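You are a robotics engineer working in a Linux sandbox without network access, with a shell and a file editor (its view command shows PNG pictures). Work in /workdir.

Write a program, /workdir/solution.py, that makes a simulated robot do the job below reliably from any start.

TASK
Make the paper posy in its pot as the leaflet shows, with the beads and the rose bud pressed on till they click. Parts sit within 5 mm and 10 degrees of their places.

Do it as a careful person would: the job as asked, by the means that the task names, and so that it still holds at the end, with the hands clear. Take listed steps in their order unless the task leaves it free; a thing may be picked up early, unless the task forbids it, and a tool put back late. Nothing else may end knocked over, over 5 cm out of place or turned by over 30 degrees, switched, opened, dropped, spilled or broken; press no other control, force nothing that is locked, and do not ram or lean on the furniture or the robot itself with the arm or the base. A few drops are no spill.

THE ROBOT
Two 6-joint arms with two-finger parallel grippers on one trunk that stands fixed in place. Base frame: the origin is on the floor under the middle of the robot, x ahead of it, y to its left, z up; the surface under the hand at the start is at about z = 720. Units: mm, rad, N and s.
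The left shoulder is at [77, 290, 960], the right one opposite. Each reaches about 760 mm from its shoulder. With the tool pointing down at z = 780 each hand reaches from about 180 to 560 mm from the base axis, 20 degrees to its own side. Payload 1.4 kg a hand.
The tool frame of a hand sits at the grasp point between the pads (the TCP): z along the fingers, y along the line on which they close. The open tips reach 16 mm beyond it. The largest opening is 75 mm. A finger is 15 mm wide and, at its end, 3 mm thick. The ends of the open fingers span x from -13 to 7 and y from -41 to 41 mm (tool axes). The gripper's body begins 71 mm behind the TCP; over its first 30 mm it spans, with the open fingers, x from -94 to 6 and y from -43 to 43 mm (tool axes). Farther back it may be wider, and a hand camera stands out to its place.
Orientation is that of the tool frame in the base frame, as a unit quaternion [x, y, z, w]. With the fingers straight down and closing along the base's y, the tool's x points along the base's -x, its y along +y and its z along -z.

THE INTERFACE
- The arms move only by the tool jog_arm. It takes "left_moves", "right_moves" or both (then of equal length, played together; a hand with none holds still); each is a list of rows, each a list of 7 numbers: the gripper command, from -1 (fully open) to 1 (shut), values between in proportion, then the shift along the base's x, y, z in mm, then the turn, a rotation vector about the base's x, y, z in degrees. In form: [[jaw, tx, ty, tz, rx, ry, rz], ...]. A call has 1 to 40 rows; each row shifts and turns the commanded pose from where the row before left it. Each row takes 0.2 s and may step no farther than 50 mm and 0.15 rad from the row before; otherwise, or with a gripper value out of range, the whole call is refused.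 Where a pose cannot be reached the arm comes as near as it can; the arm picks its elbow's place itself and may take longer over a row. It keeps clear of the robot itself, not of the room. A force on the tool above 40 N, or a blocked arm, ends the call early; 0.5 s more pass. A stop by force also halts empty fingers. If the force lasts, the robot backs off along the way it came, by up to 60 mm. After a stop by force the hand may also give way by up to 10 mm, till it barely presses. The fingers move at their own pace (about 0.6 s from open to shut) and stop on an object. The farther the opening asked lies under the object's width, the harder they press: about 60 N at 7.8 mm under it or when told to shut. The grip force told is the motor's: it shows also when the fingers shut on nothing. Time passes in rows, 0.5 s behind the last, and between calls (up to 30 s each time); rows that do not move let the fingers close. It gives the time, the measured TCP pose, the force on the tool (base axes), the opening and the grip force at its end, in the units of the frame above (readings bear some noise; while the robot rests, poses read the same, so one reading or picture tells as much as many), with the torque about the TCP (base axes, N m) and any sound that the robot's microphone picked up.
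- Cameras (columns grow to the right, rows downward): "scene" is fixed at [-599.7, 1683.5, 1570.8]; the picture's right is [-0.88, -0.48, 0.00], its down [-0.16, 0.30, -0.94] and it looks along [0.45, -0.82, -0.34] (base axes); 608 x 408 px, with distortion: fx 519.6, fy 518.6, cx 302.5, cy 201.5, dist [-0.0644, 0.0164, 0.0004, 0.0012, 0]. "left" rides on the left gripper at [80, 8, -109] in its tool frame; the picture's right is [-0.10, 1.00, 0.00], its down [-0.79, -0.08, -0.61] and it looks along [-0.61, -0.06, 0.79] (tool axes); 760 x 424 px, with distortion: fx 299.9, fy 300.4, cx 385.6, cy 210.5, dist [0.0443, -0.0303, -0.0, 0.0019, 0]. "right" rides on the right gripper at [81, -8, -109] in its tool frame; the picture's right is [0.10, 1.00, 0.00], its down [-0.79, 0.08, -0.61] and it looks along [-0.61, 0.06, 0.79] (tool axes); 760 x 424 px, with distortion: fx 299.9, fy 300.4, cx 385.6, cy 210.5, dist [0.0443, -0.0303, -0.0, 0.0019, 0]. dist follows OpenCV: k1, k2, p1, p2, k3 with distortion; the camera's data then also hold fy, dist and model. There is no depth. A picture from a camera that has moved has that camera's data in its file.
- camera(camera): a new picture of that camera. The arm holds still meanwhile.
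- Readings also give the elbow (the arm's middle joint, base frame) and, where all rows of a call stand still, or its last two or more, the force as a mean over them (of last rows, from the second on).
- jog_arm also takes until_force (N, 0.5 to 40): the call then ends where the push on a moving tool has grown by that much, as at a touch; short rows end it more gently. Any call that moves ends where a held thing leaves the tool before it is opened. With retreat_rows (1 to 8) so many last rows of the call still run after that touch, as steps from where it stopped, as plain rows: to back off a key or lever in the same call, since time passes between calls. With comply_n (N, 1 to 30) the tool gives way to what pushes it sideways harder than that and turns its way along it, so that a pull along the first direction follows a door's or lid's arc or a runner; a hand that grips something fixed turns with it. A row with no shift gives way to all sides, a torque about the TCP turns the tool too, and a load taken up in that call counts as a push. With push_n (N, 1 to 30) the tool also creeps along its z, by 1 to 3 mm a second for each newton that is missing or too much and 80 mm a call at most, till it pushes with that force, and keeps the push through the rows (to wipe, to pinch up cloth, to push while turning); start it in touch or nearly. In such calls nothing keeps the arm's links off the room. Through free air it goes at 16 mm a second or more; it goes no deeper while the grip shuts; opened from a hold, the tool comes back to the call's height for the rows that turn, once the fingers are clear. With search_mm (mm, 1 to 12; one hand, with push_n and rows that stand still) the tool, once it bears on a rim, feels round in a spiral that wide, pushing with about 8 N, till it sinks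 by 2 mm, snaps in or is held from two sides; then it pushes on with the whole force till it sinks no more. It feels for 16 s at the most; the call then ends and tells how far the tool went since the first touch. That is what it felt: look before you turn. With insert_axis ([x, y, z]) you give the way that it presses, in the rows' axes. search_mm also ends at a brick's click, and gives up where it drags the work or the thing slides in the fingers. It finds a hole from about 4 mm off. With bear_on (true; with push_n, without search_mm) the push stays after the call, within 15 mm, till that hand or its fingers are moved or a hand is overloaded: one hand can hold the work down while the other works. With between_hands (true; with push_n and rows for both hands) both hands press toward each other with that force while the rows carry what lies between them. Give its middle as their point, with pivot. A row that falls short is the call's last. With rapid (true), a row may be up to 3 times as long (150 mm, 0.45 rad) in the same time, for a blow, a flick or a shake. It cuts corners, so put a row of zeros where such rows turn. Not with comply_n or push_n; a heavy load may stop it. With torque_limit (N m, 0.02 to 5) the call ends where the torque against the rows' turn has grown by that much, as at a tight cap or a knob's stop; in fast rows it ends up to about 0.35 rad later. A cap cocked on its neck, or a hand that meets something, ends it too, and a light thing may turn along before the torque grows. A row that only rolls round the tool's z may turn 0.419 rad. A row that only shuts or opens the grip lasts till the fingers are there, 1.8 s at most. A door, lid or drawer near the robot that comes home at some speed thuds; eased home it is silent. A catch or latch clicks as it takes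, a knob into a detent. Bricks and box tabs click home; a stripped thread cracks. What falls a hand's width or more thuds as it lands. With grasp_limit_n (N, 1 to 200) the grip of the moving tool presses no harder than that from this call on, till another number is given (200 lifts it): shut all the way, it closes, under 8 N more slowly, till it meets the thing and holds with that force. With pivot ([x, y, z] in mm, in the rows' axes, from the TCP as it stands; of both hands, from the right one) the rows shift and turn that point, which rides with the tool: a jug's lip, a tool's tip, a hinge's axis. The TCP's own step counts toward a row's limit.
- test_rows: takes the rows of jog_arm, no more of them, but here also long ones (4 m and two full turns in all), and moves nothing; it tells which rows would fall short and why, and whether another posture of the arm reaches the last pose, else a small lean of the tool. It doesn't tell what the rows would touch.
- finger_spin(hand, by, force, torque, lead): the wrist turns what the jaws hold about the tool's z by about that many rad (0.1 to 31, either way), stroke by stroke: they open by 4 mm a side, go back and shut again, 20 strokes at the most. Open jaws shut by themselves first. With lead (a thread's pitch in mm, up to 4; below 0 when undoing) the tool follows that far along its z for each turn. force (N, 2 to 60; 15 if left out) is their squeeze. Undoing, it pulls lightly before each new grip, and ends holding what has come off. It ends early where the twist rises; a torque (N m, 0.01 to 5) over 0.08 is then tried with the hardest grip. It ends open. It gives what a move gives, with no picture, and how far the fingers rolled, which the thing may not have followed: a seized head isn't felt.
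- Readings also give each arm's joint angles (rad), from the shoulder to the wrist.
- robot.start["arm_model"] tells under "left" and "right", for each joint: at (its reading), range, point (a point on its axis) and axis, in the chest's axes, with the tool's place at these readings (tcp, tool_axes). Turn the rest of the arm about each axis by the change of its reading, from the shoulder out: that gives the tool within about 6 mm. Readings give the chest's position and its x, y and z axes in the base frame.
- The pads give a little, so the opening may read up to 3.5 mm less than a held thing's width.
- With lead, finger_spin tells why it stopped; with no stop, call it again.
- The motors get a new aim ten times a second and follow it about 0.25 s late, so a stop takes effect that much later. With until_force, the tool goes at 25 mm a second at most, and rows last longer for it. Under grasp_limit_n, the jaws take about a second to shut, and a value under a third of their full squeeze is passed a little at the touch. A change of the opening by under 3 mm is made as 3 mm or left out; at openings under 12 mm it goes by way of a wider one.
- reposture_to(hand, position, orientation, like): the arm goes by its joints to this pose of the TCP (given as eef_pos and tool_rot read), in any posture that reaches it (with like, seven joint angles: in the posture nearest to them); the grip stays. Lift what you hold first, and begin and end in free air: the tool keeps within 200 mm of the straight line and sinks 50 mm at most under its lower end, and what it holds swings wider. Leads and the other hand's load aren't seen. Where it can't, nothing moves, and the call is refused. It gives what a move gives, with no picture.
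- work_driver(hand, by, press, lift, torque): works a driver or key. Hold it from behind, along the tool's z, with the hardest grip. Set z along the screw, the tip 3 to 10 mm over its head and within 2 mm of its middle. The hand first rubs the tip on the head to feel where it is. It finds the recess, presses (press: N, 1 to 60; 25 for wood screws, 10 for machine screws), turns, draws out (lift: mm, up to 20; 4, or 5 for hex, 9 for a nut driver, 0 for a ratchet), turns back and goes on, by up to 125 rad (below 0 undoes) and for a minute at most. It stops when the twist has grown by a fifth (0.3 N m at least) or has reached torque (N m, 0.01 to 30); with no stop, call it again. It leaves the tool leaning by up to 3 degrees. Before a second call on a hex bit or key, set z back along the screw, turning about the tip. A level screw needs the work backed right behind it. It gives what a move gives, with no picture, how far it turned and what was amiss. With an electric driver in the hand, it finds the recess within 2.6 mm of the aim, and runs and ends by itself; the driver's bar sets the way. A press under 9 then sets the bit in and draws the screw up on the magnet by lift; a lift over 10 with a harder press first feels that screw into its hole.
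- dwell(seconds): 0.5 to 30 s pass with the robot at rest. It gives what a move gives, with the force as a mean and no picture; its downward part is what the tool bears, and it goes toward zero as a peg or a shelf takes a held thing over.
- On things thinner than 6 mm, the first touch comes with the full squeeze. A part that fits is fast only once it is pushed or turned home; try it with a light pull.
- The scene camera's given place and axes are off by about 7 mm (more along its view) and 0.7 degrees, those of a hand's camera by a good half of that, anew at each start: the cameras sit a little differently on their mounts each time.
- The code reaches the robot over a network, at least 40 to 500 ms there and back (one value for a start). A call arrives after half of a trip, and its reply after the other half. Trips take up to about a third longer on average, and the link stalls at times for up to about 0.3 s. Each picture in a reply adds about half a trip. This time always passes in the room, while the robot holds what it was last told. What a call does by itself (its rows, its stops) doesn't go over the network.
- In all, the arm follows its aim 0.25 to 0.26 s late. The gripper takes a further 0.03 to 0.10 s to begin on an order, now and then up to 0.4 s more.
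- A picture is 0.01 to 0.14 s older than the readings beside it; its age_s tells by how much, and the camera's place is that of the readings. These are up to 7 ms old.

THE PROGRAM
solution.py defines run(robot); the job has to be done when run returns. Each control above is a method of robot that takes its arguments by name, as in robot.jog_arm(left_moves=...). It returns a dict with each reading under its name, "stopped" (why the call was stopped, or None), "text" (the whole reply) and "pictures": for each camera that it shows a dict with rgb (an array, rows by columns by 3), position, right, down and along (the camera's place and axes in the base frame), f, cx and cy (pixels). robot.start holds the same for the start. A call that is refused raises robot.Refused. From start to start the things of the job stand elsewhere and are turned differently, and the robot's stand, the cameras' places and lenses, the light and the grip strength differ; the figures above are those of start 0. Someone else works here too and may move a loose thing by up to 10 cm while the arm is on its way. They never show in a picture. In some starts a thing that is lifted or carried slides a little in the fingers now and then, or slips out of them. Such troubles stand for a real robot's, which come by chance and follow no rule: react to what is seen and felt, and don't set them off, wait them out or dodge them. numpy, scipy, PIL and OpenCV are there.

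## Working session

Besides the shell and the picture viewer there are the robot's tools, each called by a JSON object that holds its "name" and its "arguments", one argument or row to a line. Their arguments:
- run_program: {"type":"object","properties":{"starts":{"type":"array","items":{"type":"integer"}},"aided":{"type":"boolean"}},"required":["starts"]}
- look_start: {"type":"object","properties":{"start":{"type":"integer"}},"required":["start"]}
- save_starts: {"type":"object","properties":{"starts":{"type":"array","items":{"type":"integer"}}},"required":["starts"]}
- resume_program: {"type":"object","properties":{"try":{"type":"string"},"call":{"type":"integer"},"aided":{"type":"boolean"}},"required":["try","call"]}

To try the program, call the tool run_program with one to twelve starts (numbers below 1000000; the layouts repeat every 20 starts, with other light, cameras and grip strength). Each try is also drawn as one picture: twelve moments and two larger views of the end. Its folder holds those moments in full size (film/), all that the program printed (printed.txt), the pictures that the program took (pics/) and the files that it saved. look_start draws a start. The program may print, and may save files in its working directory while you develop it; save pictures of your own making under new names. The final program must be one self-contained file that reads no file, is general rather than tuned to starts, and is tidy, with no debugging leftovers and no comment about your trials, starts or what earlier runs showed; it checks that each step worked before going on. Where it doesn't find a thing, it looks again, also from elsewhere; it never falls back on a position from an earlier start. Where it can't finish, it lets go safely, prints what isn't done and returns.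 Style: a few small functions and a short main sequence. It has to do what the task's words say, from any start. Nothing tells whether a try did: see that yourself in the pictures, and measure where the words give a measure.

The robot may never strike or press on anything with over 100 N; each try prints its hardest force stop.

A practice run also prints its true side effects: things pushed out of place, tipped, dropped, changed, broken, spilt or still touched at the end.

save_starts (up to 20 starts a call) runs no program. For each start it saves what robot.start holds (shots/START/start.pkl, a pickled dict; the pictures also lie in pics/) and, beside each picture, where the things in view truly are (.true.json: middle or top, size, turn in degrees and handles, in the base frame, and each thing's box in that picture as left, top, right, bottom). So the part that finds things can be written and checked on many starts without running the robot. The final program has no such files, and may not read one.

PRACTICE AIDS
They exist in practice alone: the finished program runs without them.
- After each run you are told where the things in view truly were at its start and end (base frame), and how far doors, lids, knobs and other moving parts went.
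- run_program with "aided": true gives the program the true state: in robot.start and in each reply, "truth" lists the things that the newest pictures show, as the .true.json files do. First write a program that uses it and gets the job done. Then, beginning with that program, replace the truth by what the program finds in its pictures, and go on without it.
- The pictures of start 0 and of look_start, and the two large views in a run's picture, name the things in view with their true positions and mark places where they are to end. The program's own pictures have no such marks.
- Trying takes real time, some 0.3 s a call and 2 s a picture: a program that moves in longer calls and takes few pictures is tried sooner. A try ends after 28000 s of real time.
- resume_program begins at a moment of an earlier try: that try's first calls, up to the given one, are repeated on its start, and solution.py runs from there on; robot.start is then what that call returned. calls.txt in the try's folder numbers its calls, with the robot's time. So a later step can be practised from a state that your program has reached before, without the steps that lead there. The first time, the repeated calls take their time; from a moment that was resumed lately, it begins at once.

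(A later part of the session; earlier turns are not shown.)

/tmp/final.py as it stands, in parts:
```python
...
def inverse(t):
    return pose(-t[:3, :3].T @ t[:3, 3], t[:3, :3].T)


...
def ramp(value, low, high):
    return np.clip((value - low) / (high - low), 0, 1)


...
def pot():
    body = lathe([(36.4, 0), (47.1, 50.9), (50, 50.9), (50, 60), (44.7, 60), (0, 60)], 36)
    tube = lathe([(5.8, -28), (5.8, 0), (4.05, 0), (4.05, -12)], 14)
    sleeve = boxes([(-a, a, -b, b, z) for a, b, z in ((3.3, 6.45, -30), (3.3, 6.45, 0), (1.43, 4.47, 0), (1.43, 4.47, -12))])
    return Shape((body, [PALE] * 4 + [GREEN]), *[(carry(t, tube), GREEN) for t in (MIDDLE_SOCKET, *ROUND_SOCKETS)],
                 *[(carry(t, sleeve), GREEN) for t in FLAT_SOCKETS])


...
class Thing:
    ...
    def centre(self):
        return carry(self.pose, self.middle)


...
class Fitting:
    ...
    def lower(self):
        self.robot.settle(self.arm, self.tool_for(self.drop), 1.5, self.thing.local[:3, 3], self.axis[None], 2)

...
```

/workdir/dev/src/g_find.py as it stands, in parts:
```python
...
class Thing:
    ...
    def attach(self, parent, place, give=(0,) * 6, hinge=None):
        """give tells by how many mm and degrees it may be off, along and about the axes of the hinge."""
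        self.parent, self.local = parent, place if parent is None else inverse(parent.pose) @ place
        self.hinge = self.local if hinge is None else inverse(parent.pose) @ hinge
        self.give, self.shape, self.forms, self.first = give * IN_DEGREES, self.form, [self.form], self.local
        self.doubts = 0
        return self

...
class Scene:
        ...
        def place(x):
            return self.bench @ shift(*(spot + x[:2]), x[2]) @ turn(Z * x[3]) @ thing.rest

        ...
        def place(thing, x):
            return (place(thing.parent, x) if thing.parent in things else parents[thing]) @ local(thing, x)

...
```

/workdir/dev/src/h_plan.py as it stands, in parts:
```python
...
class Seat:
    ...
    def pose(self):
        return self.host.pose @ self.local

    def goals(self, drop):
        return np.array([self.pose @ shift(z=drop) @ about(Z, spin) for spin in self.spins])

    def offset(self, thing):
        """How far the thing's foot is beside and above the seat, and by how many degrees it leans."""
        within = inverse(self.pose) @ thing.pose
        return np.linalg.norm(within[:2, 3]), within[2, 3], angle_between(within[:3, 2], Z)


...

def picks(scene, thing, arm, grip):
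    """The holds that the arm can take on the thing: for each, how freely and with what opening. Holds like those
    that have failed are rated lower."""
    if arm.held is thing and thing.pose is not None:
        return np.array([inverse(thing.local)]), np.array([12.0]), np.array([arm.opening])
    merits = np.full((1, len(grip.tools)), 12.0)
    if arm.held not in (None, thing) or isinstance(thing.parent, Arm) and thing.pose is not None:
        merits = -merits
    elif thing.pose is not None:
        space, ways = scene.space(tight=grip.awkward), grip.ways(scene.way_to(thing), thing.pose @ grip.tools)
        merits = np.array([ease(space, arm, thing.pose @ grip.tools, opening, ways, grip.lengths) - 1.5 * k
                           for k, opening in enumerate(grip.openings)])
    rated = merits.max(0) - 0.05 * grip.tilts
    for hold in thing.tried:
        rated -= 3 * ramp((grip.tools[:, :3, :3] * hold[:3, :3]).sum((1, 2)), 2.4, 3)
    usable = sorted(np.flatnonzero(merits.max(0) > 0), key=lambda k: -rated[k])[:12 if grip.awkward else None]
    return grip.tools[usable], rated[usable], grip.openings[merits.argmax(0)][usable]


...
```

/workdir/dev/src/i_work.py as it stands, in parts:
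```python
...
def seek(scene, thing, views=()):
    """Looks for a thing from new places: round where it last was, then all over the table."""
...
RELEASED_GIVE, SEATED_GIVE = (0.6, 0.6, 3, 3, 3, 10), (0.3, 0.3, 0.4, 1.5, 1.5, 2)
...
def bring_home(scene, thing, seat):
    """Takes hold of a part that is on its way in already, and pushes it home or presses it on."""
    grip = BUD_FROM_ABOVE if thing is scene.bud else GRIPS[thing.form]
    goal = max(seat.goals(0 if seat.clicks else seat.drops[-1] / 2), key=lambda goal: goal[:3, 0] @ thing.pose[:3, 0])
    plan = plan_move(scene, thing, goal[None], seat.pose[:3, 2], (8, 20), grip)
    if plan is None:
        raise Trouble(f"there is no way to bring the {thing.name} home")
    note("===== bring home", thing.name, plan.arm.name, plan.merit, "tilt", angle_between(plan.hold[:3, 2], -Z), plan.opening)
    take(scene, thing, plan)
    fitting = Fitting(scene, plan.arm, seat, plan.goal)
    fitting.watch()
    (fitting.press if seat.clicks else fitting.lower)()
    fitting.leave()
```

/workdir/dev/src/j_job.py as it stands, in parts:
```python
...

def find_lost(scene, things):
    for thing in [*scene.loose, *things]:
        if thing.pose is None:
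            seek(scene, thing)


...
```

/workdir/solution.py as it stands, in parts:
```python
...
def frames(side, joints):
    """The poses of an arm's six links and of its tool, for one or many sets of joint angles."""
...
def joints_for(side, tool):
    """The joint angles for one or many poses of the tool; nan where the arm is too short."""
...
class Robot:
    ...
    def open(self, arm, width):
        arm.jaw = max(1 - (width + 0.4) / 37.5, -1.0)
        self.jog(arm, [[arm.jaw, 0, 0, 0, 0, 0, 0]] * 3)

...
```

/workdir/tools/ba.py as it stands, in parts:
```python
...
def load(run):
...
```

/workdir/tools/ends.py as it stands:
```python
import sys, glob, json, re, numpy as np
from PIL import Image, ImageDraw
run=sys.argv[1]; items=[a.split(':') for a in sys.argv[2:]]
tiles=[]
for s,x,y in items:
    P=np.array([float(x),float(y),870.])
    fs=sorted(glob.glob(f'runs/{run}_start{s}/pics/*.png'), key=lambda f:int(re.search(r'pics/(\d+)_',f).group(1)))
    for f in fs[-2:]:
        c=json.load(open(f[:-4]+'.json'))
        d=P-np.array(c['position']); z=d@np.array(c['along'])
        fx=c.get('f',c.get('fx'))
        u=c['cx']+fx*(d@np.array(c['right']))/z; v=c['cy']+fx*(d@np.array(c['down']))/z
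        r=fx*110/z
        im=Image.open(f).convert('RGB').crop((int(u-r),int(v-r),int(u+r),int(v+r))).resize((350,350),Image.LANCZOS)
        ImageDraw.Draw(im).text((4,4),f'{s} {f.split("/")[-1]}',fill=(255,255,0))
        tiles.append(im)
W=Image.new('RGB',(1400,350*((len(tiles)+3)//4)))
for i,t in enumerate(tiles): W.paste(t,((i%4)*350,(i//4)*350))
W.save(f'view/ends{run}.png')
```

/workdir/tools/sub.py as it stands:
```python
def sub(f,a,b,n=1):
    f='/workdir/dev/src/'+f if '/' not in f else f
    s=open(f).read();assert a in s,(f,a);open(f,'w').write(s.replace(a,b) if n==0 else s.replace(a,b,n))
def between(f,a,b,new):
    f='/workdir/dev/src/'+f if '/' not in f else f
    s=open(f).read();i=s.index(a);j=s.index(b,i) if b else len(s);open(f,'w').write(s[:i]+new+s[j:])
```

```bash
cd /workdir; awk '$2>880 && $2<960' runs/035_start107/calls.txt | tr '\n' ';'; python tools/strip_pics.py runs/035_start107 885 990 319,-129,862 55; sed -n 1,362p dev/src/g_find.py
```

```text
394 880.3 s camera;395 882.1 s jog_arm;396 883.4 s jog_arm;397 884.6 s jog_arm;398 885.8 s jog_arm;399 889.7 s jog_arm;400 890.9 s jog_arm;401 893.7 s jog_arm;402 894.0 s camera;403 898.3 s jog_arm;404 898.6 s camera;405 900.2 s jog_arm;406 908.2 s jog_arm;407 908.6 s camera;408 909.0 s camera;409 911.9 s jog_arm;410 912.2 s camera;411 912.7 s camera;412 914.9 s jog_arm;413 916.2 s jog_arm;414 917.4 s jog_arm;415 919.2 s jog_arm;416 920.9 s jog_arm;417 921.2 s camera;418 921.7 s camera;419 924.8 s jog_arm;420 927.0 s jog_arm;421 928.8 s jog_arm;422 930.5 s jog_arm;423 932.9 s jog_arm;424 934.7 s jog_arm;425 941.8 s jog_arm;426 943.6 s jog_arm;427 950.5 s jog_arm;428 950.8 s camera;429 952.4 s jog_arm;430 959.1 s jog_arm;431 959.4 s camera;13


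# ---------------------------------------------------------------- finding the things

class Thing:
    """A part or fixture that rides on its parent: the bench, a hand or another part. A loose part has a colour to find
    it by, and lies as rest tells in about one of its turns."""

    def __init__(self, things, name, shape, colour=None, turns=(0,), rest=np.eye(4)):
        things.append(self)
        self.name, self.form, self.colour, self.turns, self.rest = name, shape, colour, turns, rest
        self.things = things
        self.parent = self.local = self.hinge = self.give = self.last = self.forms = self.first = None
        self.shape, self.shown, self.doubts, self.tried = shape, False, 0, []
        self.height = shape.corners[:, 2].max()
        self.middle = Z * self.height / 2
        self.radius = np.linalg.norm(shape.corners - self.middle, axis=1).max()

    def attach(self, parent, place, give=(0,) * 6, hinge=None):
        """give tells by how many mm and degrees it may be off, along and about the axes of the hinge."""
        self.parent, self.local = parent, place if parent is None else inverse(parent.pose) @ place
        self.hinge = self.local if hinge is None else inverse(parent.pose) @ hinge
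        self.give, self.shape, self.forms, self.first = give * IN_DEGREES, self.form, [self.form], self.local
        self.doubts = 0
        return self

    def straighten(self):
        """Takes back what a firmly held thing seems to have moved in the ways that the fingers don't allow."""
        if isinstance(self.parent, Arm) and not self.parent.grip.soft:
            twist = twist_between(np.eye(4), inverse(self.hinge) @ self.local @ inverse(self.first) @ self.hinge)
            self.local = self.hinge @ displace(twist * [1, 0, 1, 0, 1, 0]) @ inverse(self.hinge) @ self.first

    def has_turned(self, local):
        return np.linalg.norm(twist_between(local, self.local)[3:]) > 15 * DEG

    def family(self):
        """The thing and all that rides on it."""
        children = [thing for thing in self.things if thing.parent is self and thing.local is not None]
        return [self, *[rider for child in children for rider in child.family()]]

    def lose(self):
        self.last, self.local, self.shape = self.last if self.pose is None else self.pose, None, self.form

    @property
    def pose(self):
        """None while it isn't known."""
        if self.parent is None or self.local is None:
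            return self.local
        outer = self.parent.pose
        return None if outer is None else outer @ self.local

    @property
    def centre(self):
        return carry(self.pose, self.middle)


def level_map(views, stains, frame, xs, ys, known=()):
    """The mean of the stains, one for each view, at each point of a grid in the frame's plane, apart from known things."""
    points = carry(frame, grid_of(xs, ys, [0.0])[:, :, 0])
    total, weight = 0, 0.5
    for view, stain in zip(views, stains):
        pixels, free = view.project(points), view.free.copy()
        for corners in known:
            outline = view.project(corners[view.depth(corners) > 30])
            if len(outline) > 2:
                hull = np.int32(cv2.convexHull(np.float32(outline)))
                cv2.polylines(cv2.fillConvexPoly(free, hull, 0), [hull], True, 0, 4)
        value, free = np.moveaxis(sample([stain, free], pixels), -1, 0)
        seen = free * view.holds(pixels) * (view.depth(points) > 60) * (300 / np.linalg.norm(points - view.eye, axis=2)) ** 2
        total, weight = total + value * seen / 255, weight + seen
    return total / weight


def peaks(scores, apart, count):
    tops = np.argwhere((scores == cv2.dilate(scores, np.ones((apart, apart)))) & (scores > 0.05))
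    return tops[np.argsort(-scores[tuple(tops.T)])][:count]


def best_views(views, point, count, screens_for=lambda view: ()):
    """The nearest views that show the point."""
    around = point + np.r_[np.eye(3), -np.eye(2, 3)] * 8
    near = sorted(views, key=lambda view: np.linalg.norm(view.eye - point))
    shown = (view for view in near if view.depth(point) > 50 and view.holds(view.project(point), 12)
             and hidden(view, around, screens_for(view)).mean() < 0.5)
    return list(itertools.islice(shown, count))


LEAF_PLACES = [shift(0, y, 6) for y in (-134, -200, -266)]
STEM_PLACES = [shift(0, y, 6) for y in (175, 225, 275, 125)]
RACKED = [(LEAF, t) for t in LEAF_PLACES] + list(zip([SHORT_STEM] * 3 + [LONG_STEM], STEM_PLACES))


def find_bench(views):
    """The pose of the bench, by the row of leaves and stems and by their racks."""
    xs, ys = np.arange(330, 700, 3.0), np.arange(-650, 480, 3.0)
    green = cv2.GaussianBlur(level_map(views, [view.maps[GREEN] for view in views], shift(z=TABLE + 62), xs, ys), (0, 0), 1)
    guesses = grid_of(np.arange(400, 630, 3.0), np.arange(-300, 100, 3.0), np.arange(-10, 10.1, 1) * DEG).reshape(-1, 3)
    scores = 0
    for _, t in RACKED:
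        x, y = guesses[:, 0] - t[1, 3] * np.sin(guesses[:, 2]), guesses[:, 1] + t[1, 3] * np.cos(guesses[:, 2])
        scores = scores + np.sqrt(green[np.int32((x - xs[0]) / 3 + 0.5), np.int32((y - ys[0]) / 3 + 0.5)])
    x, y, yaw = guesses[scores.argmax()]
    rough = shift(x, y, TABLE) @ turn(Z * yaw)
    sightings = [(shape, view, lambda x, t=t: nudge(rough, x) @ t, ()) for shape, t in RACKED
                 for view in best_views(views, carry(rough @ t, 60 * Z), 4)]
    sigma = np.repeat([15, 1.5 * DEG], 3)
    fit = max((Fit(sightings, sigma, (9, 5, 3), [0, 0, z, 0, 0, 0]) for z in (-14, 0, 14)), key=Fit.support)
    sightings += [(RACKS, view, lambda x: nudge(rough, x), ()) for view in views]
    fit = Fit(sightings, sigma, (3, 2, 1.5), fit.x)
    note("bench", nudge(rough, fit.x)[:3, 3], fit.x[3:] / DEG, fit.support())
    if fit.support() < 0.2:
        raise Trouble("the racks weren't found")
    return nudge(rough, fit.x)


def find_leaflet(bench, views, landmarks):
    """The pose of the leaflet's foot (x into the sheet, z up along it), by its print and its white edge."""
    x, y, z = carry(inverse(bench), landmarks).T
    terms, ahead = np.c_[np.ones(len(y)), y, z], (x > 60) & (x < 290) & (abs(y) < 300) & (z > 10)
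    weight = ahead * 1.0
    for _ in range(20):
        plane = np.linalg.lstsq(terms * weight[:, None], x * weight, rcond=None)[0]
        weight = ahead / np.hypot(1, (terms @ plane - x) / 2)
    sheet = bench @ shift(plane[0]) @ turn(-Z * np.arctan(plane[1])) @ turn(Y * np.arctan(plane[2]))
    ys = np.arange(-400, 400, 3.0)
    white = level_map(views, [view.maps[PALE] for view in views], sheet @ about(Y, -90), np.arange(6, 40, 3.0), ys).mean(0)
    return sheet @ shift(y=ys[70 + np.convolve(white, np.ones(141), "valid").argmax()])


def band_shade(place, view):
    """How much lighter and redder a bud's top half is than its foot half: below 0 if it lies so, for the top has a
    dull band; 0 if it is covered."""
    across = np.cross(Z, carry(inverse(place), view.eye))
    spots = grid_of([-3, 0, 3], [5, 7, 9, 11, 16, 18, 20, 22])
    points = 8 * unit(np.cross(across, Z)) + spots[..., :1] * unit(across) + spots[..., 1:] * Z
    red, green, blue = np.moveaxis(sample(view.rgb, view.project(carry(place, points))) + 1, -1, 0)
    glow = np.log(red ** 2 / (green + blue))
    return glow[:, 4:].mean() - glow[:, :4].mean() if (red > 1.2 * green).all() else 0.0


class Scene:
    """The bench and all things on it."""

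    def __init__(self, robot, views, landmarks):
        self.robot, self.bench = robot, find_bench(views)
        self.leaflet = find_leaflet(self.bench, views, landmarks)
        self.things, self.steps, self.pot_place = [], [], None
        new = functools.partial(Thing, self.things)
        self.racks = new("racks", RACKS).attach(None, self.bench)
        racked = [new("leaf" if shape is LEAF else "stem", shape).attach(self.racks, self.bench @ t, RACKED_GIVE)
                  for shape, t in RACKED]
        self.leaves, self.stems, self.long_stem = racked[:3], racked[3:6], racked[6]
        self.pot = new("pot", POT, GREEN, range(0, 120, 15))
        self.cups = [new("large cup", LARGE_CUP, RED, (0, 36)), new("middle cup", MIDDLE_CUP, RED, (0, 36)),
                     new("small cup", SMALL_CUP, RED, (0, 45))]
        self.bud = new("bud", BUD, RED, (0, 45, 90, 135), ON_ITS_SIDE)
        self.calyx = new("calyx", CALYX, GREEN, (0, 24, 48))
        self.flowers = [new("star flower", FLOWER, PALE, (0, 20, 40)) for _ in range(3)]
        self.beads = [new("bead", BEAD, YELLOW) for _ in range(3)]
        self.loose = self.things[self.things.index(self.pot):]

    def placed(self, without=()):
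        return [thing for thing in self.things if thing.pose is not None and thing not in without]

    def standing(self, without=()):
        """The things that are in no hand, apart from these and what rides on them."""
        held = [arm.held for arm in self.robot.arms if arm.held is not None]
        return self.placed([rider for thing in (*without, *held) for rider in thing.family()])

    def space(self, without=(), other=None, postures=(), tight=False):
        points = np.concatenate([carry(thing.pose, thing.shape.skin) for thing in self.standing(without)])
        blocks = furniture(self.bench, self.leaflet)
        if self.pot.pose is None and self.pot.last is not None:
            blocks.append(block(self.pot.last, (-190, -190, -400), (190, 190, 205 if self.pot.family()[1:] else 90)))
        return Space(self.bench, blocks, points, other, postures, tight)

    def way_to(self, thing):
        """The direction from which a thing is taken."""
        return (self.bench if thing.parent is self.racks else thing.pose)[:3, 2]

    def lay(self, thing, place):
        thing.attach(self.racks, place, LYING_GIVE, pose(carry(place, thing.middle), self.bench[:3, :3]))

    def screens(self, view, point, radius, without=()):
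        """The triangles of the things that may stand between a view and a ball round the point."""
        line, found = point - view.eye, [LEAFLET.triangles(self.leaflet)]
        for thing in self.placed(without):
            nearest = view.eye + line * np.clip((thing.centre - view.eye) @ line / (line @ line), 0, 1)
            if np.linalg.norm(thing.centre - nearest) < thing.radius + radius:
                found.append(thing.shape.triangles(thing.pose))
        return found

    def fit_lying(self, thing, views, spot):
        """The pose and support of the thing if it lies about this spot (x, y) of the bench."""
        def place(x):
            return self.bench @ shift(*(spot + x[:2]), x[2]) @ turn(Z * x[3]) @ thing.rest

        def screens(view):
            return self.screens(view, centre, thing.radius, [thing])

        centre = carry(place(np.zeros(4)), thing.middle)
        sightings = [(thing.shape, view, place, screens(view)) for view in best_views(views, centre, 6, screens)]
        if not sightings:
            return None, 0.0
        sigma = [8, 8, 0.5, 3]
        fit = max((Fit(sightings[:3], sigma, (7, 4, 2), [0, 0, 0, angle * DEG]) for angle in thing.turns), key=Fit.support)
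        if 0.4 * SURE < fit.support() < 1.3 * SURE:
            fit = max((Fit(sightings[:3], sigma, (7, 4, 2), [x, y, 0, angle * DEG]) for angle in thing.turns
                       for x, y in ((0, 0), (9, 0), (-9, 0), (0, 9), (0, -9))), key=Fit.support)
        fit = Fit(sightings, sigma, (3, 1.5), fit.x)
        if thing is self.bud and sum(band_shade(place(fit.x), view) for _, view, _, _ in sightings) > 0:
            fit = Fit(sightings, sigma, (3, 1.5), fit.x + [0, 0, 0, np.pi])
        return place(fit.x), fit.support()

    def spots(self, thing, views, count):
        """Where on the bench the views show the thing's colour, apart from the things that are known."""
        height = 62 if thing is self.pot else carry(thing.rest, thing.middle)[2]
        known = [carry(other.pose, other.shape.corners) for other in self.placed([thing, self.racks])]
        known += [*carry(self.bench, RACKS.corners).reshape(2, -1, 3), carry(self.leaflet, LEAFLET_FACE)]
        stains = [view.detail if thing.colour == PALE else view.maps[thing.colour] for view in views]
        scores = level_map(views, stains, self.bench @ shift(z=height), *TABLE_GRID, known)
        blur = thing.radius / (5.5 if thing.colour == PALE else 9)
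        scores = cv2.GaussianBlur(scores, (0, 0), blur, borderType=cv2.BORDER_CONSTANT)
        return grid_of(*TABLE_GRID)[tuple(peaks(scores, 9, count).T)]

    def guess_posy(self, views):
        """The pose of the pot that best suits its green and that of the leaves and stems in it."""
        pot = self.pot
        with self.imagined():
            self.lay(pot, np.eye(4))
            points = np.concatenate([carry(thing.pose, thing.form.skin) for thing in pot.family()
                                     if thing.form in (POT, LEAF, SHORT_STEM, LONG_STEM)])
        points = points[points[:, 2] > 62][::9]
        layers, greens = np.int32(points[:, 2] / 8), [view.maps[GREEN] for view in views]
        maps = {k: np.pad(level_map(views, greens, self.bench @ shift(z=8 * k + 4), *TABLE_GRID), 50) for k in set(layers)}
        guesses, (rows, columns) = [], map(len, TABLE_GRID)
        for angle in range(-180, 180, 5):
            attitude = inverse(self.bench)[:3, :3] @ (pot.last @ about(Z, angle))[:3, :3]
            cells = np.int32((points @ attitude.T)[:, :2] / 3 + 50.5)
            scores = sum(maps[k][i:i + rows, j:j + columns] for k, (i, j) in zip(layers, cells))
            spot = grid_of(*TABLE_GRID).reshape(-1, 2)[scores.argmax()]
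            guesses.append((scores.max() * (1 - abs(angle) / 2000), self.bench @ pose((*spot, 0), attitude)))
        return max(guesses, key=lambda guess: guess[0])[1]

    def find_posy(self, views):
        """Looks for the pot with parts in it, first where it last was, and tells whether it was found."""
        pot, guess = self.pot, self.guess_posy(views)
        for place, scale in ((pot.last, 1), (guess, 1), (guess, 2.5), (pot.last, 2.5)):
            self.lay(pot, place)
            chosen = best_views(views, pot.centre, 4)
            support = self.search(pot, chosen, scale * SHIFTS, 0.4) if chosen else 0
            note("posy", pot.pose[:3, 3], support)
            if support > 0.85 * SURE:
                return True
        pot.local = None
        return False

    def find(self, thing, views):
        """Looks for a loose thing anywhere on the table, and tells whether it was found."""
        place, support = None, 0.0
        thing.lose()
        if thing is self.pot and thing.family()[1:]:
            return self.find_posy(views)
        for spot in self.spots(thing, views, 7):
            place, support = max((place, support), self.fit_lying(thing, views, spot), key=lambda fit: fit[1])
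            if support > 1.5 * SURE and thing.colour != RED:
                break
        note(thing.name, None if place is None else np.round(place[:2, 3]), support)
        if support > SURE:
            self.lay(thing, place)
        return support > SURE

    def level(self, views):
        """Sets the height and the tilt of the bench by the parts that lie on it."""
        things = [thing for thing in self.placed() if thing in self.loose]
        for thing in things:
            thing.give = np.array([3, 3, 3, 0, 0, 6]) * IN_DEGREES
            self.refine([thing], best_views(views, thing.centre, 8), (3, 2, 1.5))
        feet = np.array([(thing.local @ inverse(thing.rest))[:3, 3] for thing in things] + [(0, -200, 0), (0, 200, 0)])
        terms, weight = np.c_[np.ones(len(feet)), feet[:, :2]], np.ones(len(feet))
        for _ in range(5):
            plane = np.linalg.lstsq(terms * weight[:, None], feet[:, 2] * weight, rcond=None)[0]
            weight = 1 / np.hypot(1, (terms @ plane - feet[:, 2]) / 0.7)
        note("level", plane[0], plane[1:] / DEG, terms @ plane - feet[:, 2])
        self.bench = self.racks.local = self.bench @ shift(z=plane[0]) @ turn([plane[2], -plane[1], 0])
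        for thing, foot in zip(things, feet):
            self.lay(thing, self.bench @ shift(z=-foot[2]) @ thing.local)

    def refine(self, things, views, spans=(5, 3, 2, 1.5)):
        """Fits the things to the views, as far as they give. Notes which ones are in sight, and returns each one's support."""
        for thing in things:
            thing.straighten()
        gives = np.concatenate([thing.give for thing in things] + [[view.give] * 3 for view in views])
        free = gives > 0

        def spread(x):
            full = np.zeros(len(gives))
            full[free] = x
            return full

        def local(thing, x):
            return thing.hinge @ displace(spread(x)[6 * things.index(thing):][:6]) @ inverse(thing.hinge) @ thing.local

        parents = {thing: thing.parent.pose for thing in things}

        def place(thing, x):
            return (place(thing.parent, x) if thing.parent in things else parents[thing]) @ local(thing, x)

        sightings = [(thing.shape, view, lambda x, t=thing, k=k: pose(spread(x)[6 * len(things) + 3 * k:][:3]) @ place(t, x),
                      self.screens(view, thing.centre, thing.radius, [thing]))
                     for thing in things for k, view in enumerate(views)]
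        fit = Fit(sightings, gives[free], spans)
        for thing, count in zip(things, fit.counts.reshape(len(things), -1).sum(1)):
            thing.local, thing.shown = local(thing, fit.x), count > 12
        return [fit.support(slice(k * len(views), (k + 1) * len(views))) for k in range(len(things))]

    def match(self, view, things, sigma):
        """The fit of the shift by which a view shows the things off their poses."""
        return Fit([(thing.shape, view, lambda x, t=thing.pose: pose(x) @ t,
                     self.screens(view, thing.centre, thing.radius, [thing])) for thing in things], sigma, (7, 4, 2, 1.5))

    def search(self, thing, views, twists, enough=1.0, riders=(), least=0.0):
        """Fits a thing from each of these twists (mm and degrees, in its hinge's axes) till the support is enough.
        A twist other than the first counts only with the least support."""
        fits = []
        for number, twist in enumerate(twists[~twists[:, thing.give == 0].any(1)]):
            for shape in thing.forms:
                with self.imagined():
                    thing.shape = shape
                    thing.local = thing.hinge @ displace(twist * IN_DEGREES) @ inverse(thing.hinge) @ thing.local
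                    support = np.mean(self.refine([thing, *riders], views, (7, 4, 2, 1.5)))
                    if number == 0 or support > least:
                        fits.append((support - 0.07 * (number > 0), support, self.state()))
            merit, support, state = max(fits, key=lambda fit: fit[0])
            if merit > enough:
                break
        self.restore(state)
        return support

    def state(self):
        return [dict(vars(thing)) for thing in self.things]

    def restore(self, state):
        for thing, values in zip(self.things, state):
            vars(thing).update(values)

    @contextlib.contextmanager
    def imagined(self):
        """Takes back whatever is done to the things meanwhile."""
        state = self.state()
        try:
            yield
        finally:
            self.restore(state)


TABLE, SURE = 720, 0.3
TABLE_GRID = np.arange(-240, 290, 3.0), np.arange(-410, 355, 3.0)
ON_ITS_SIDE = shift(-13.6, 0, 8.3) @ about(Y, 90)
RACKED_GIVE, LYING_GIVE = (0.8, 0.8, 0.4, 0.25, 0.25, 0.2), (2.5, 2.5, 1, 0, 0, 6)
LEAFLET = Shape((boxes([(0, 3, -210, 210, 0), (0, 3, -210, 210, 300)]), PALE))
LEAFLET_FACE = grid_of([-4], np.linspace(-223, 223, 12), np.linspace(0, 310, 9)).reshape(-1, 3)
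```

View /workdir/view/strip.png

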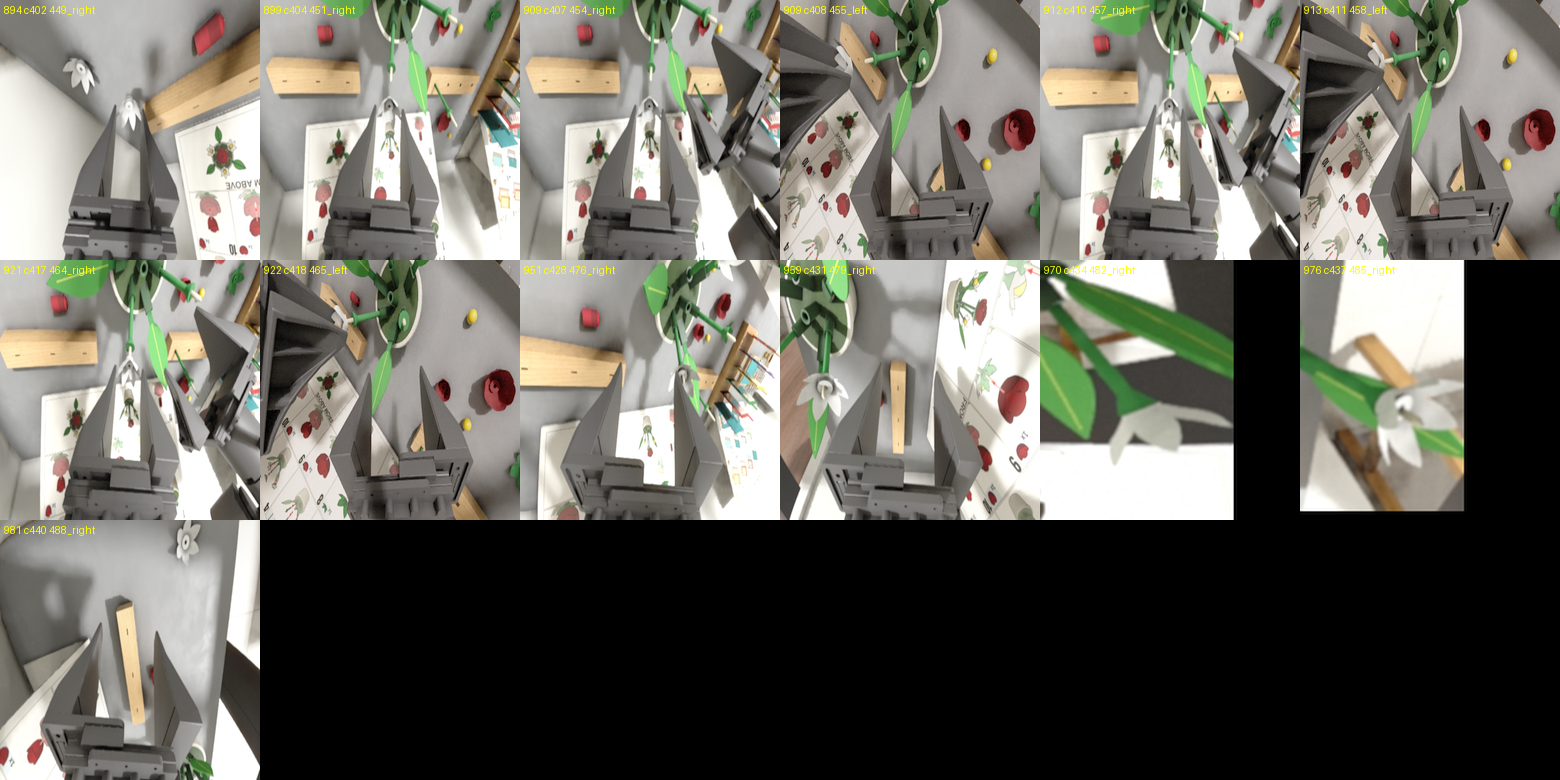

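```bash
cd /workdir && export OMP_NUM_THREADS=1 OPENBLAS_NUM_THREADS=1 && python - <<'E'
import sys; sys.path.insert(0,'tools')
from sub import sub
sub('dev/src/j_job.py','''def find_lost(scene, things):
    for thing in [*scene.loose, *things]:
        if thing.pose is None:
            seek(scene, thing)
''','''def suspect_seat(scene, thing):
    """A part that has left the fingers right over its seat is looked for there first."""
    for seat in (seat for things, seats in scene.steps if thing in things for seat in seats if seat.host.pose is not None):
        x, y, height = (inverse(seat.pose) @ thing.last)[:3, 3]
        if np.hypot(x, y) < 5 and -5 < height < seat.entry + 5:
            thing.attach(seat.host, seat.nearest_goal(0, thing.last), RELEASED_GIVE).doubts = 1


def find_lost(scene, things):
    for thing in [*scene.loose, *things]:
        if thing.pose is None and isinstance(thing.parent, Arm):
            suspect_seat(scene, thing)
        if thing.pose is None:
            seek(scene, thing)
''')
sub('dev/src/h_plan.py','''    def offset(self, thing):
''','''    def nearest_goal(self, drop, place):
        return max(self.goals(drop), key=lambda goal: goal[:3, 0] @ place[:3, 0])

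    def offset(self, thing):
''')
sub('dev/src/i_work.py','''    goal = max(seat.goals(0 if seat.clicks else seat.drops[-1] / 2), key=lambda goal: goal[:3, 0] @ thing.pose[:3, 0])
''','''    goal = seat.nearest_goal(0 if seat.clicks else seat.drops[-1] / 2, thing.pose)
''')
E
python tools/ends.py 035 63:387:-99 105:395:-99 87:366:-100 76:395:-100 80:372:-64 125:397:-113 72:407:-99; awk '$2>1225 && $2<1310' runs/035_start80/calls.txt | tr '\n' ';'; python tools/strip_pics.py runs/035_start80 1215 1320 372,-64,850 110
```

```text
614 1225.4 s jog_arm;615 1225.5 s camera;616 1234.0 s jog_arm;617 1234.2 s camera;618 1236.0 s jog_arm;619 1243.1 s jog_arm;620 1243.3 s camera;621 1243.5 s camera;622 1246.7 s jog_arm;623 1247.7 s jog_arm;624 1247.9 s camera;625 1248.1 s camera;626 1250.3 s jog_arm;627 1251.4 s jog_arm;628 1253.1 s jog_arm;629 1253.2 s camera;630 1253.5 s camera;631 1256.5 s jog_arm;632 1257.7 s jog_arm;633 1260.0 s jog_arm;634 1260.1 s camera;635 1260.3 s camera;636 1270.1 s jog_arm;637 1271.4 s jog_arm;638 1280.1 s jog_arm;639 1280.3 s camera;640 1282.7 s jog_arm;641 1284.6 s jog_arm;642 1286.2 s jog_arm;643 1287.9 s jog_arm;644 1289.8 s jog_arm;645 1295.2 s jog_arm;646 1295.3 s camera;647 1297.5 s jog_arm;648 1298.5 s jog_arm;649 1298.7 s camera;650 1300.2 s jog_arm;651 1301.3 s jog_arm;652 1302.4 s jog_arm;653 1305.8 s jog_arm;654 1306.9 s jog_arm;655 1309.5 s jog_arm;656 1309.7 s camera;14
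```

View /workdir/view/ends035.png

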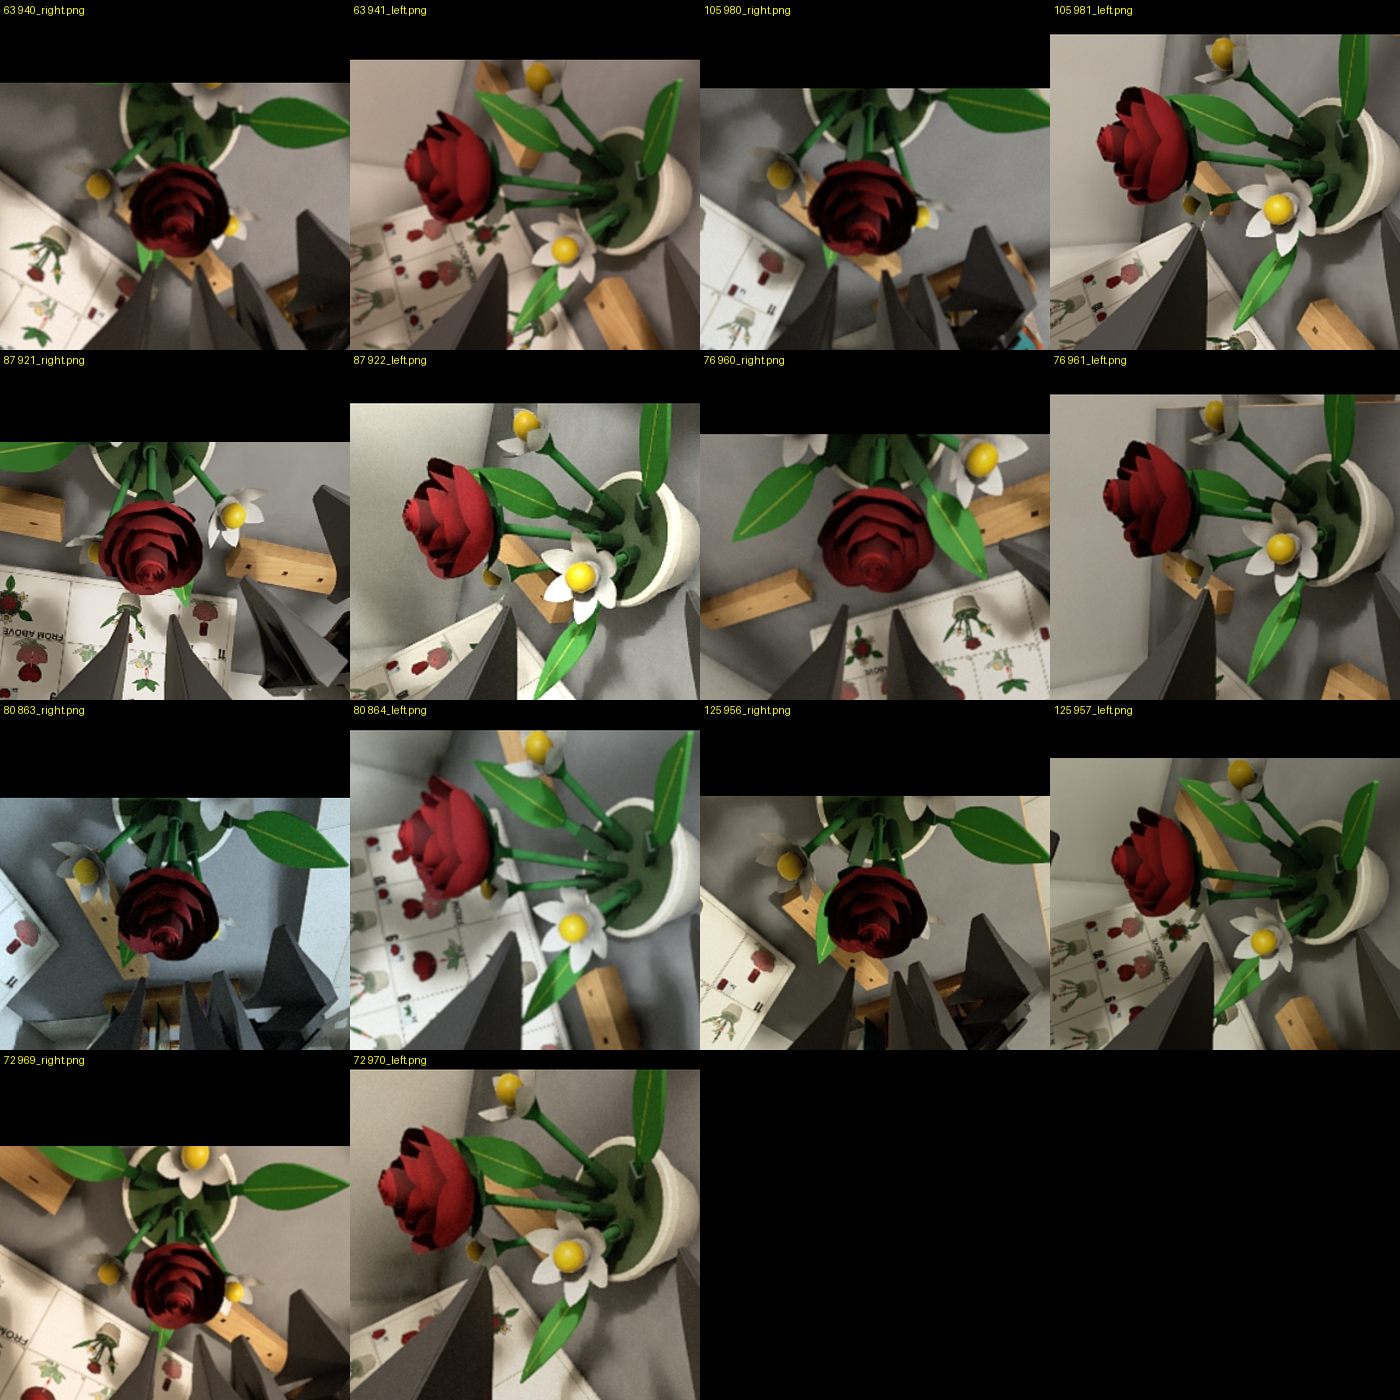

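View /workdir/view/strip.png

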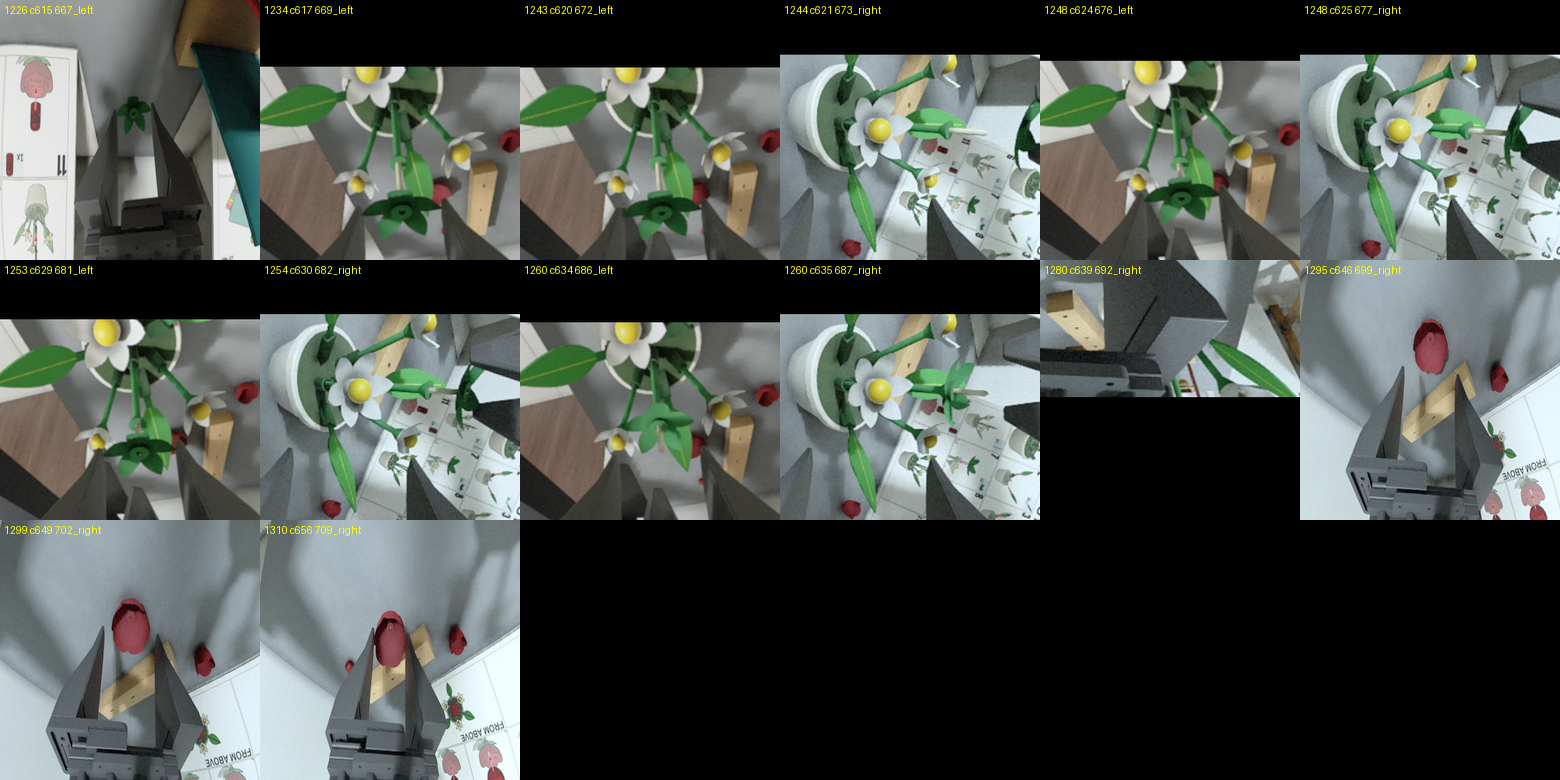

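```bash
cd /workdir && export OMP_NUM_THREADS=1 OPENBLAS_NUM_THREADS=1 && python - <<'E'
import json, numpy as np, sys
from PIL import Image
sys.path.insert(0,'.')
import solution as S
ims=[Image.open(f'runs/035_start80/pics/{n}_right.png').convert('RGB') for n in (692,699)]
W=Image.new('RGB',(1520,424)); W.paste(ims[0],(0,0)); W.paste(ims[1],(760,0)); W.save('view/s80.png')
for n in (692,699):
    c=json.load(open(f'runs/035_start80/pics/{n}_right.json'))
    c0=json.load(open('runs/035_start80/pics/000_right.json'))
    cam=S.pose(c['position'], np.transpose([c['right'],c['down'],c['along']]))
    mount=S.pose([81,-8,-109], np.transpose([[0.10,1,0],[-0.79,0.08,-0.61],[-0.61,0.06,0.79]]))
    tool=cam@np.linalg.inv(mount)
    print(n, np.round(tool,2), S.joints_for(1,tool).round(2))
    ch=S.frames(1,S.joints_for(1,tool)); print(ch[:,:3,3].round())
E
ls runs/035_start80/film
```

```text
692 [[-4.7000e-01 -8.8000e-01  8.0000e-02  4.0610e+02]
 [-8.6000e-01  4.7000e-01  1.7000e-01 -2.6291e+02]
 [-1.8000e-01  1.0000e-02 -9.8000e-01  7.9276e+02]
 [ 0.0000e+00  0.0000e+00  0.0000e+00  1.0000e+00]] [ 0.13  0.51  1.95  0.58  1.41 -0.93]
[[  60. -300.  960.]
 [  80. -297.  960.]
 [ 207. -280. 1191.]
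 [ 406. -254. 1038.]
 [ 413. -253.  965.]
 [ 413. -253.  965.]
 [ 406. -263.  793.]]
699 [[-7.1000e-01  6.9000e-01  1.2000e-01  4.0454e+02]
 [ 6.8000e-01  7.2000e-01 -1.0000e-01 -2.6323e+02]
 [-1.6000e-01  1.0000e-02 -9.9000e-01  7.9082e+02]
 [ 0.0000e+00  0.0000e+00  0.0000e+00  1.0000e+00]] [0.07 0.51 1.96 0.55 1.68 0.82]
[[  60. -300.  960.]
 [  80. -299.  960.]
 [ 208. -290. 1191.]
 [ 407. -277. 1036.]
 [ 416. -276.  962.]
 [ 416. -276.  962.]
 [ 404. -263.  791.]]
00_0s.png
01_46s.png
02_92s.png
03_169s.png
04_254s.png
05_363s.png
06_570s.png
07_790s.png
08_1032s.png
09_1212s.png
10_1420s.png
11_1647s.png
```

View /workdir/view/s80.png

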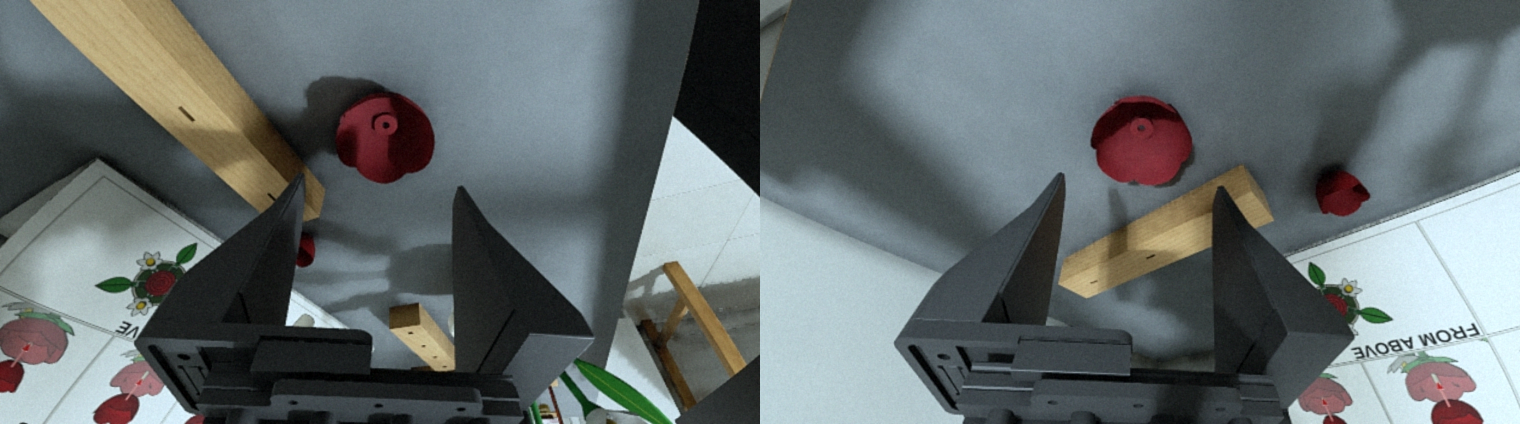

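```bash
cd /workdir && export OMP_NUM_THREADS=1 OPENBLAS_NUM_THREADS=1 && python - <<'E'
import sys; sys.path.insert(0,'tools')
from sub import sub
sub('dev/src/h_plan.py','''    """The holds that the arm can take on the thing: for each, how freely and with what opening. Holds like those
    that have failed are rated lower."""''','''    """The holds that the arm can take on the thing: for each, how freely and with what opening. Holds like those
    that have failed are rated lower, and so are those that swing the hand's body or camera toward the posy."""''')
sub('dev/src/h_plan.py','''    usable = sorted(''','''    if thing in scene.loose[1:] and thing.parent is scene.racks and thing.pose is not None and scene.pot.pose is not None:
        ends = (thing.pose @ grip.tools @ np.transpose(HAND_ENDS))[:, :2] - scene.pot.centre[:2, None]
        rated -= 1 - ramp(np.linalg.norm(ends, axis=1).min(1), 115, 170)
    usable = sorted(''')
sub('dev/src/h_plan.py','''def picks(scene, thing, arm, grip):''','''HAND_ENDS = [(-94, -45, -70, 1), (-94, 45, -70, 1), (100, 0, -120, 1)]


def picks(scene, thing, arm, grip):''')
E
grep -n "def ramp" -A3 dev/src/a_geometry.py; cat tools/dryall.sh tools/dry.py; python tools/final.py /tmp/final_new.py
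```

```text
76:def ramp(value, low, high):
77-    return np.clip((value - low) / (high - low), 0, 1)
#!/bin/bash
# dry run of all 20 layouts -> /tmp/dryA.txt, /tmp/dryB.txt
cd /workdir; export OMP_NUM_THREADS=1 OPENBLAS_NUM_THREADS=1
python tools/dry.py 2 5 9 3 0 1 6 7 8 10 > /tmp/dryA.txt 2>&1 &
python tools/dry.py 4 13 16 021_start11: 022_start12: 020_start14: 020_start15: 020_start17: 020_start18: 020_start19: > /tmp/dryB.txt 2>&1 &
wait
# dry run of the whole job without pictures: dry.py [-v] starts (surveyed scenes) or run:call checkpoints
exec(open('/workdir/tools/lib.py').read())
exec(open("/workdir/dev/debug.py").read().split("def make_posy")[1].split("def run")[0].join(["def make_posy",""]))
VERB='-v' in sys.argv;LOGS=[];ROWS=[0];TRIES=4
def note(*a):
    s=' '.join(str(np.round(x,1) if isinstance(x,(float,np.floating,np.ndarray)) else x) for x in a)
    if s.startswith(('=====','TROUBLE')):
        LOGS.append(s)
        if VERB: print(s,round(time.process_time()),flush=True)
def _follow(self,arm,path,rest=1):
    if (arm.slack(np.array(path))<0).any(): raise Trouble("can't reach that far")
    arm.play=0;arm.motors=arm.motors_for(path[-1]);ROWS[0]+=len(path)+rest+3
    for _ in range(3): arm.motors=arm.motors+path[-1]-arm.joints
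Robot.follow=_follow;Robot.jog=lambda *a,**k:None;Robot.look=lambda *a:None
def _open(self,arm,w): arm.opening=w;arm.jaw=0
Robot.open=_open
_take=take
def take(scene,thing,plan):
    Robot.shut=lambda self,arm,f:setattr(arm,'opening',plan.grip.width*(0.83 if plan.grip.soft and thing.form is not CALYX else 1)-0.5)
    _take(scene,thing,plan);Robot.shut=lambda self,arm,f:setattr(arm,'opening',0)
Robot.shut=lambda self,arm,f:setattr(arm,'opening',0)
def confirm(*a): pass
Fitting.measure=lambda *a:None
def sight(*a): pass
def seek(sc,t,v=()): sc.lay(t,t.last)
def check_pot(*a): pass
def check_neighbours(*a): pass
def press(robot,arm,tool,axis): robot.follow(arm,[arm.reach(tool)]);robot.clicks+=1
for s in [a for a in sys.argv[1:] if a!='-v']:
    if ':' in s:
        r,c=s.split(':');sc=load_ckpt(r,int(c) if c else min(int(f.split('_')[-1][:-4]) for f in glob.glob(f'/workdir/runs/{r}/ckpt/*')))
        if not c: sc.pot_place=None
    else: robot,views,sc=load_scene(int(s))
    sc.steps=steps_of(sc);LOGS.clear();t=time.process_time();ROWS[0]=0
    try: make_posy(sc);res='DONE'
    except Trouble as e: res=f'FAIL {e}';dump_scene(sc,f'/tmp/fail{s}.pkl')
    low=[l[6:44] for l in LOGS if l.startswith('=====') and any(w.replace('.','').replace('-','').isdigit() and '.' in w and float(w)<11 for w in l.split('left' if ' left ' in l else 'right')[-1].split()[:1])]
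    print(s,res,'cpu',round(time.process_time()-t),'rows s',ROWS[0]//5,'moves',sum('move' in l for l in LOGS),'low',low,sorted({l for l in LOGS if l.startswith('TROUBLE')}),flush=True)
undefined: []
unused defs: []
unused attrs: []
unused globals: []
2403 lines; longest 128 ; over 130: []
```

```bash
cd /workdir && export OMP_NUM_THREADS=1 OPENBLAS_NUM_THREADS=1 && sed -i 's/^def check_pot(\*a): pass/def check_pot(*a): pass\ndef check_bud(*a): pass/' tools/dry.py && head -20 tools/lib.py | cut -c1-200; cp /tmp/dryA.txt /tmp/dryA_old.txt; cp /tmp/dryB.txt /tmp/dryB_old.txt; bash tools/dryall.sh; cat /tmp/dryA.txt /tmp/dryB.txt | cut -c1-260
```

```text
import glob,pickle,time,sys,os
for _f in sorted(glob.glob('/workdir/dev/src/*.py')): exec(compile(open(_f).read(),_f,'exec'))
np.set_printoptions(precision=2,suppress=True,linewidth=200)
from PIL import Image
def note(*a): print(*[np.round(x,2) if isinstance(x,(float,np.floating)) else x for x in a])
def sheet(ims,cols,out='/workdir/view/a.png'):
    h=max(i.shape[0] for i in ims);w=max(i.shape[1] for i in ims);S=np.zeros((h*((len(ims)+cols-1)//cols),w*cols,3),np.uint8)
    for k,i in enumerate(ims): S[k//cols*h:k//cols*h+i.shape[0],k%cols*w:k%cols*w+i.shape[1]]=i
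    Image.fromarray(S).save(out)
def overlay(view,things,c,mm=40,size=480,gain=1.4,screens=()):
    half=max(10,int(mm*300/max(view.depth(np.array(c,float)),40)));s=size/2/half
    x0,y0=np.round(view.project(np.array(c,float))-half).astype(int)
    M=np.array([[s,0,-x0*s+(s-1)/2],[0,s,-y0*s+(s-1)/2]],float)
    im=cv2.warpAffine(np.uint8(view.raw),M,(size,size),flags=cv2.INTER_CUBIC);im=(255*(im/255.)**(1/gain)).astype(np.uint8)
    for k,(shape,T) in enumerate(things):
        cs=carry(T,shape.corners);o=Outline(shape,cs,view,screens,spacing=max(1.2,5/s))
        for p in o.pixels(cs)@M[:,:2].T+M[:,2]: cv2.circle(im,tuple(np.round(p*16).astype(int)),11,[(0,255,255),(255,0,255)][k%2],-1,cv2.LINE_AA,4)
    return np.ascontiguousarray(im[::-1,::-1])
class _L: pass
def trace(*a): pass
Still running in the background as job /tmp/bash_jobs.1000/ee0e134150ad (pid 13920).
```

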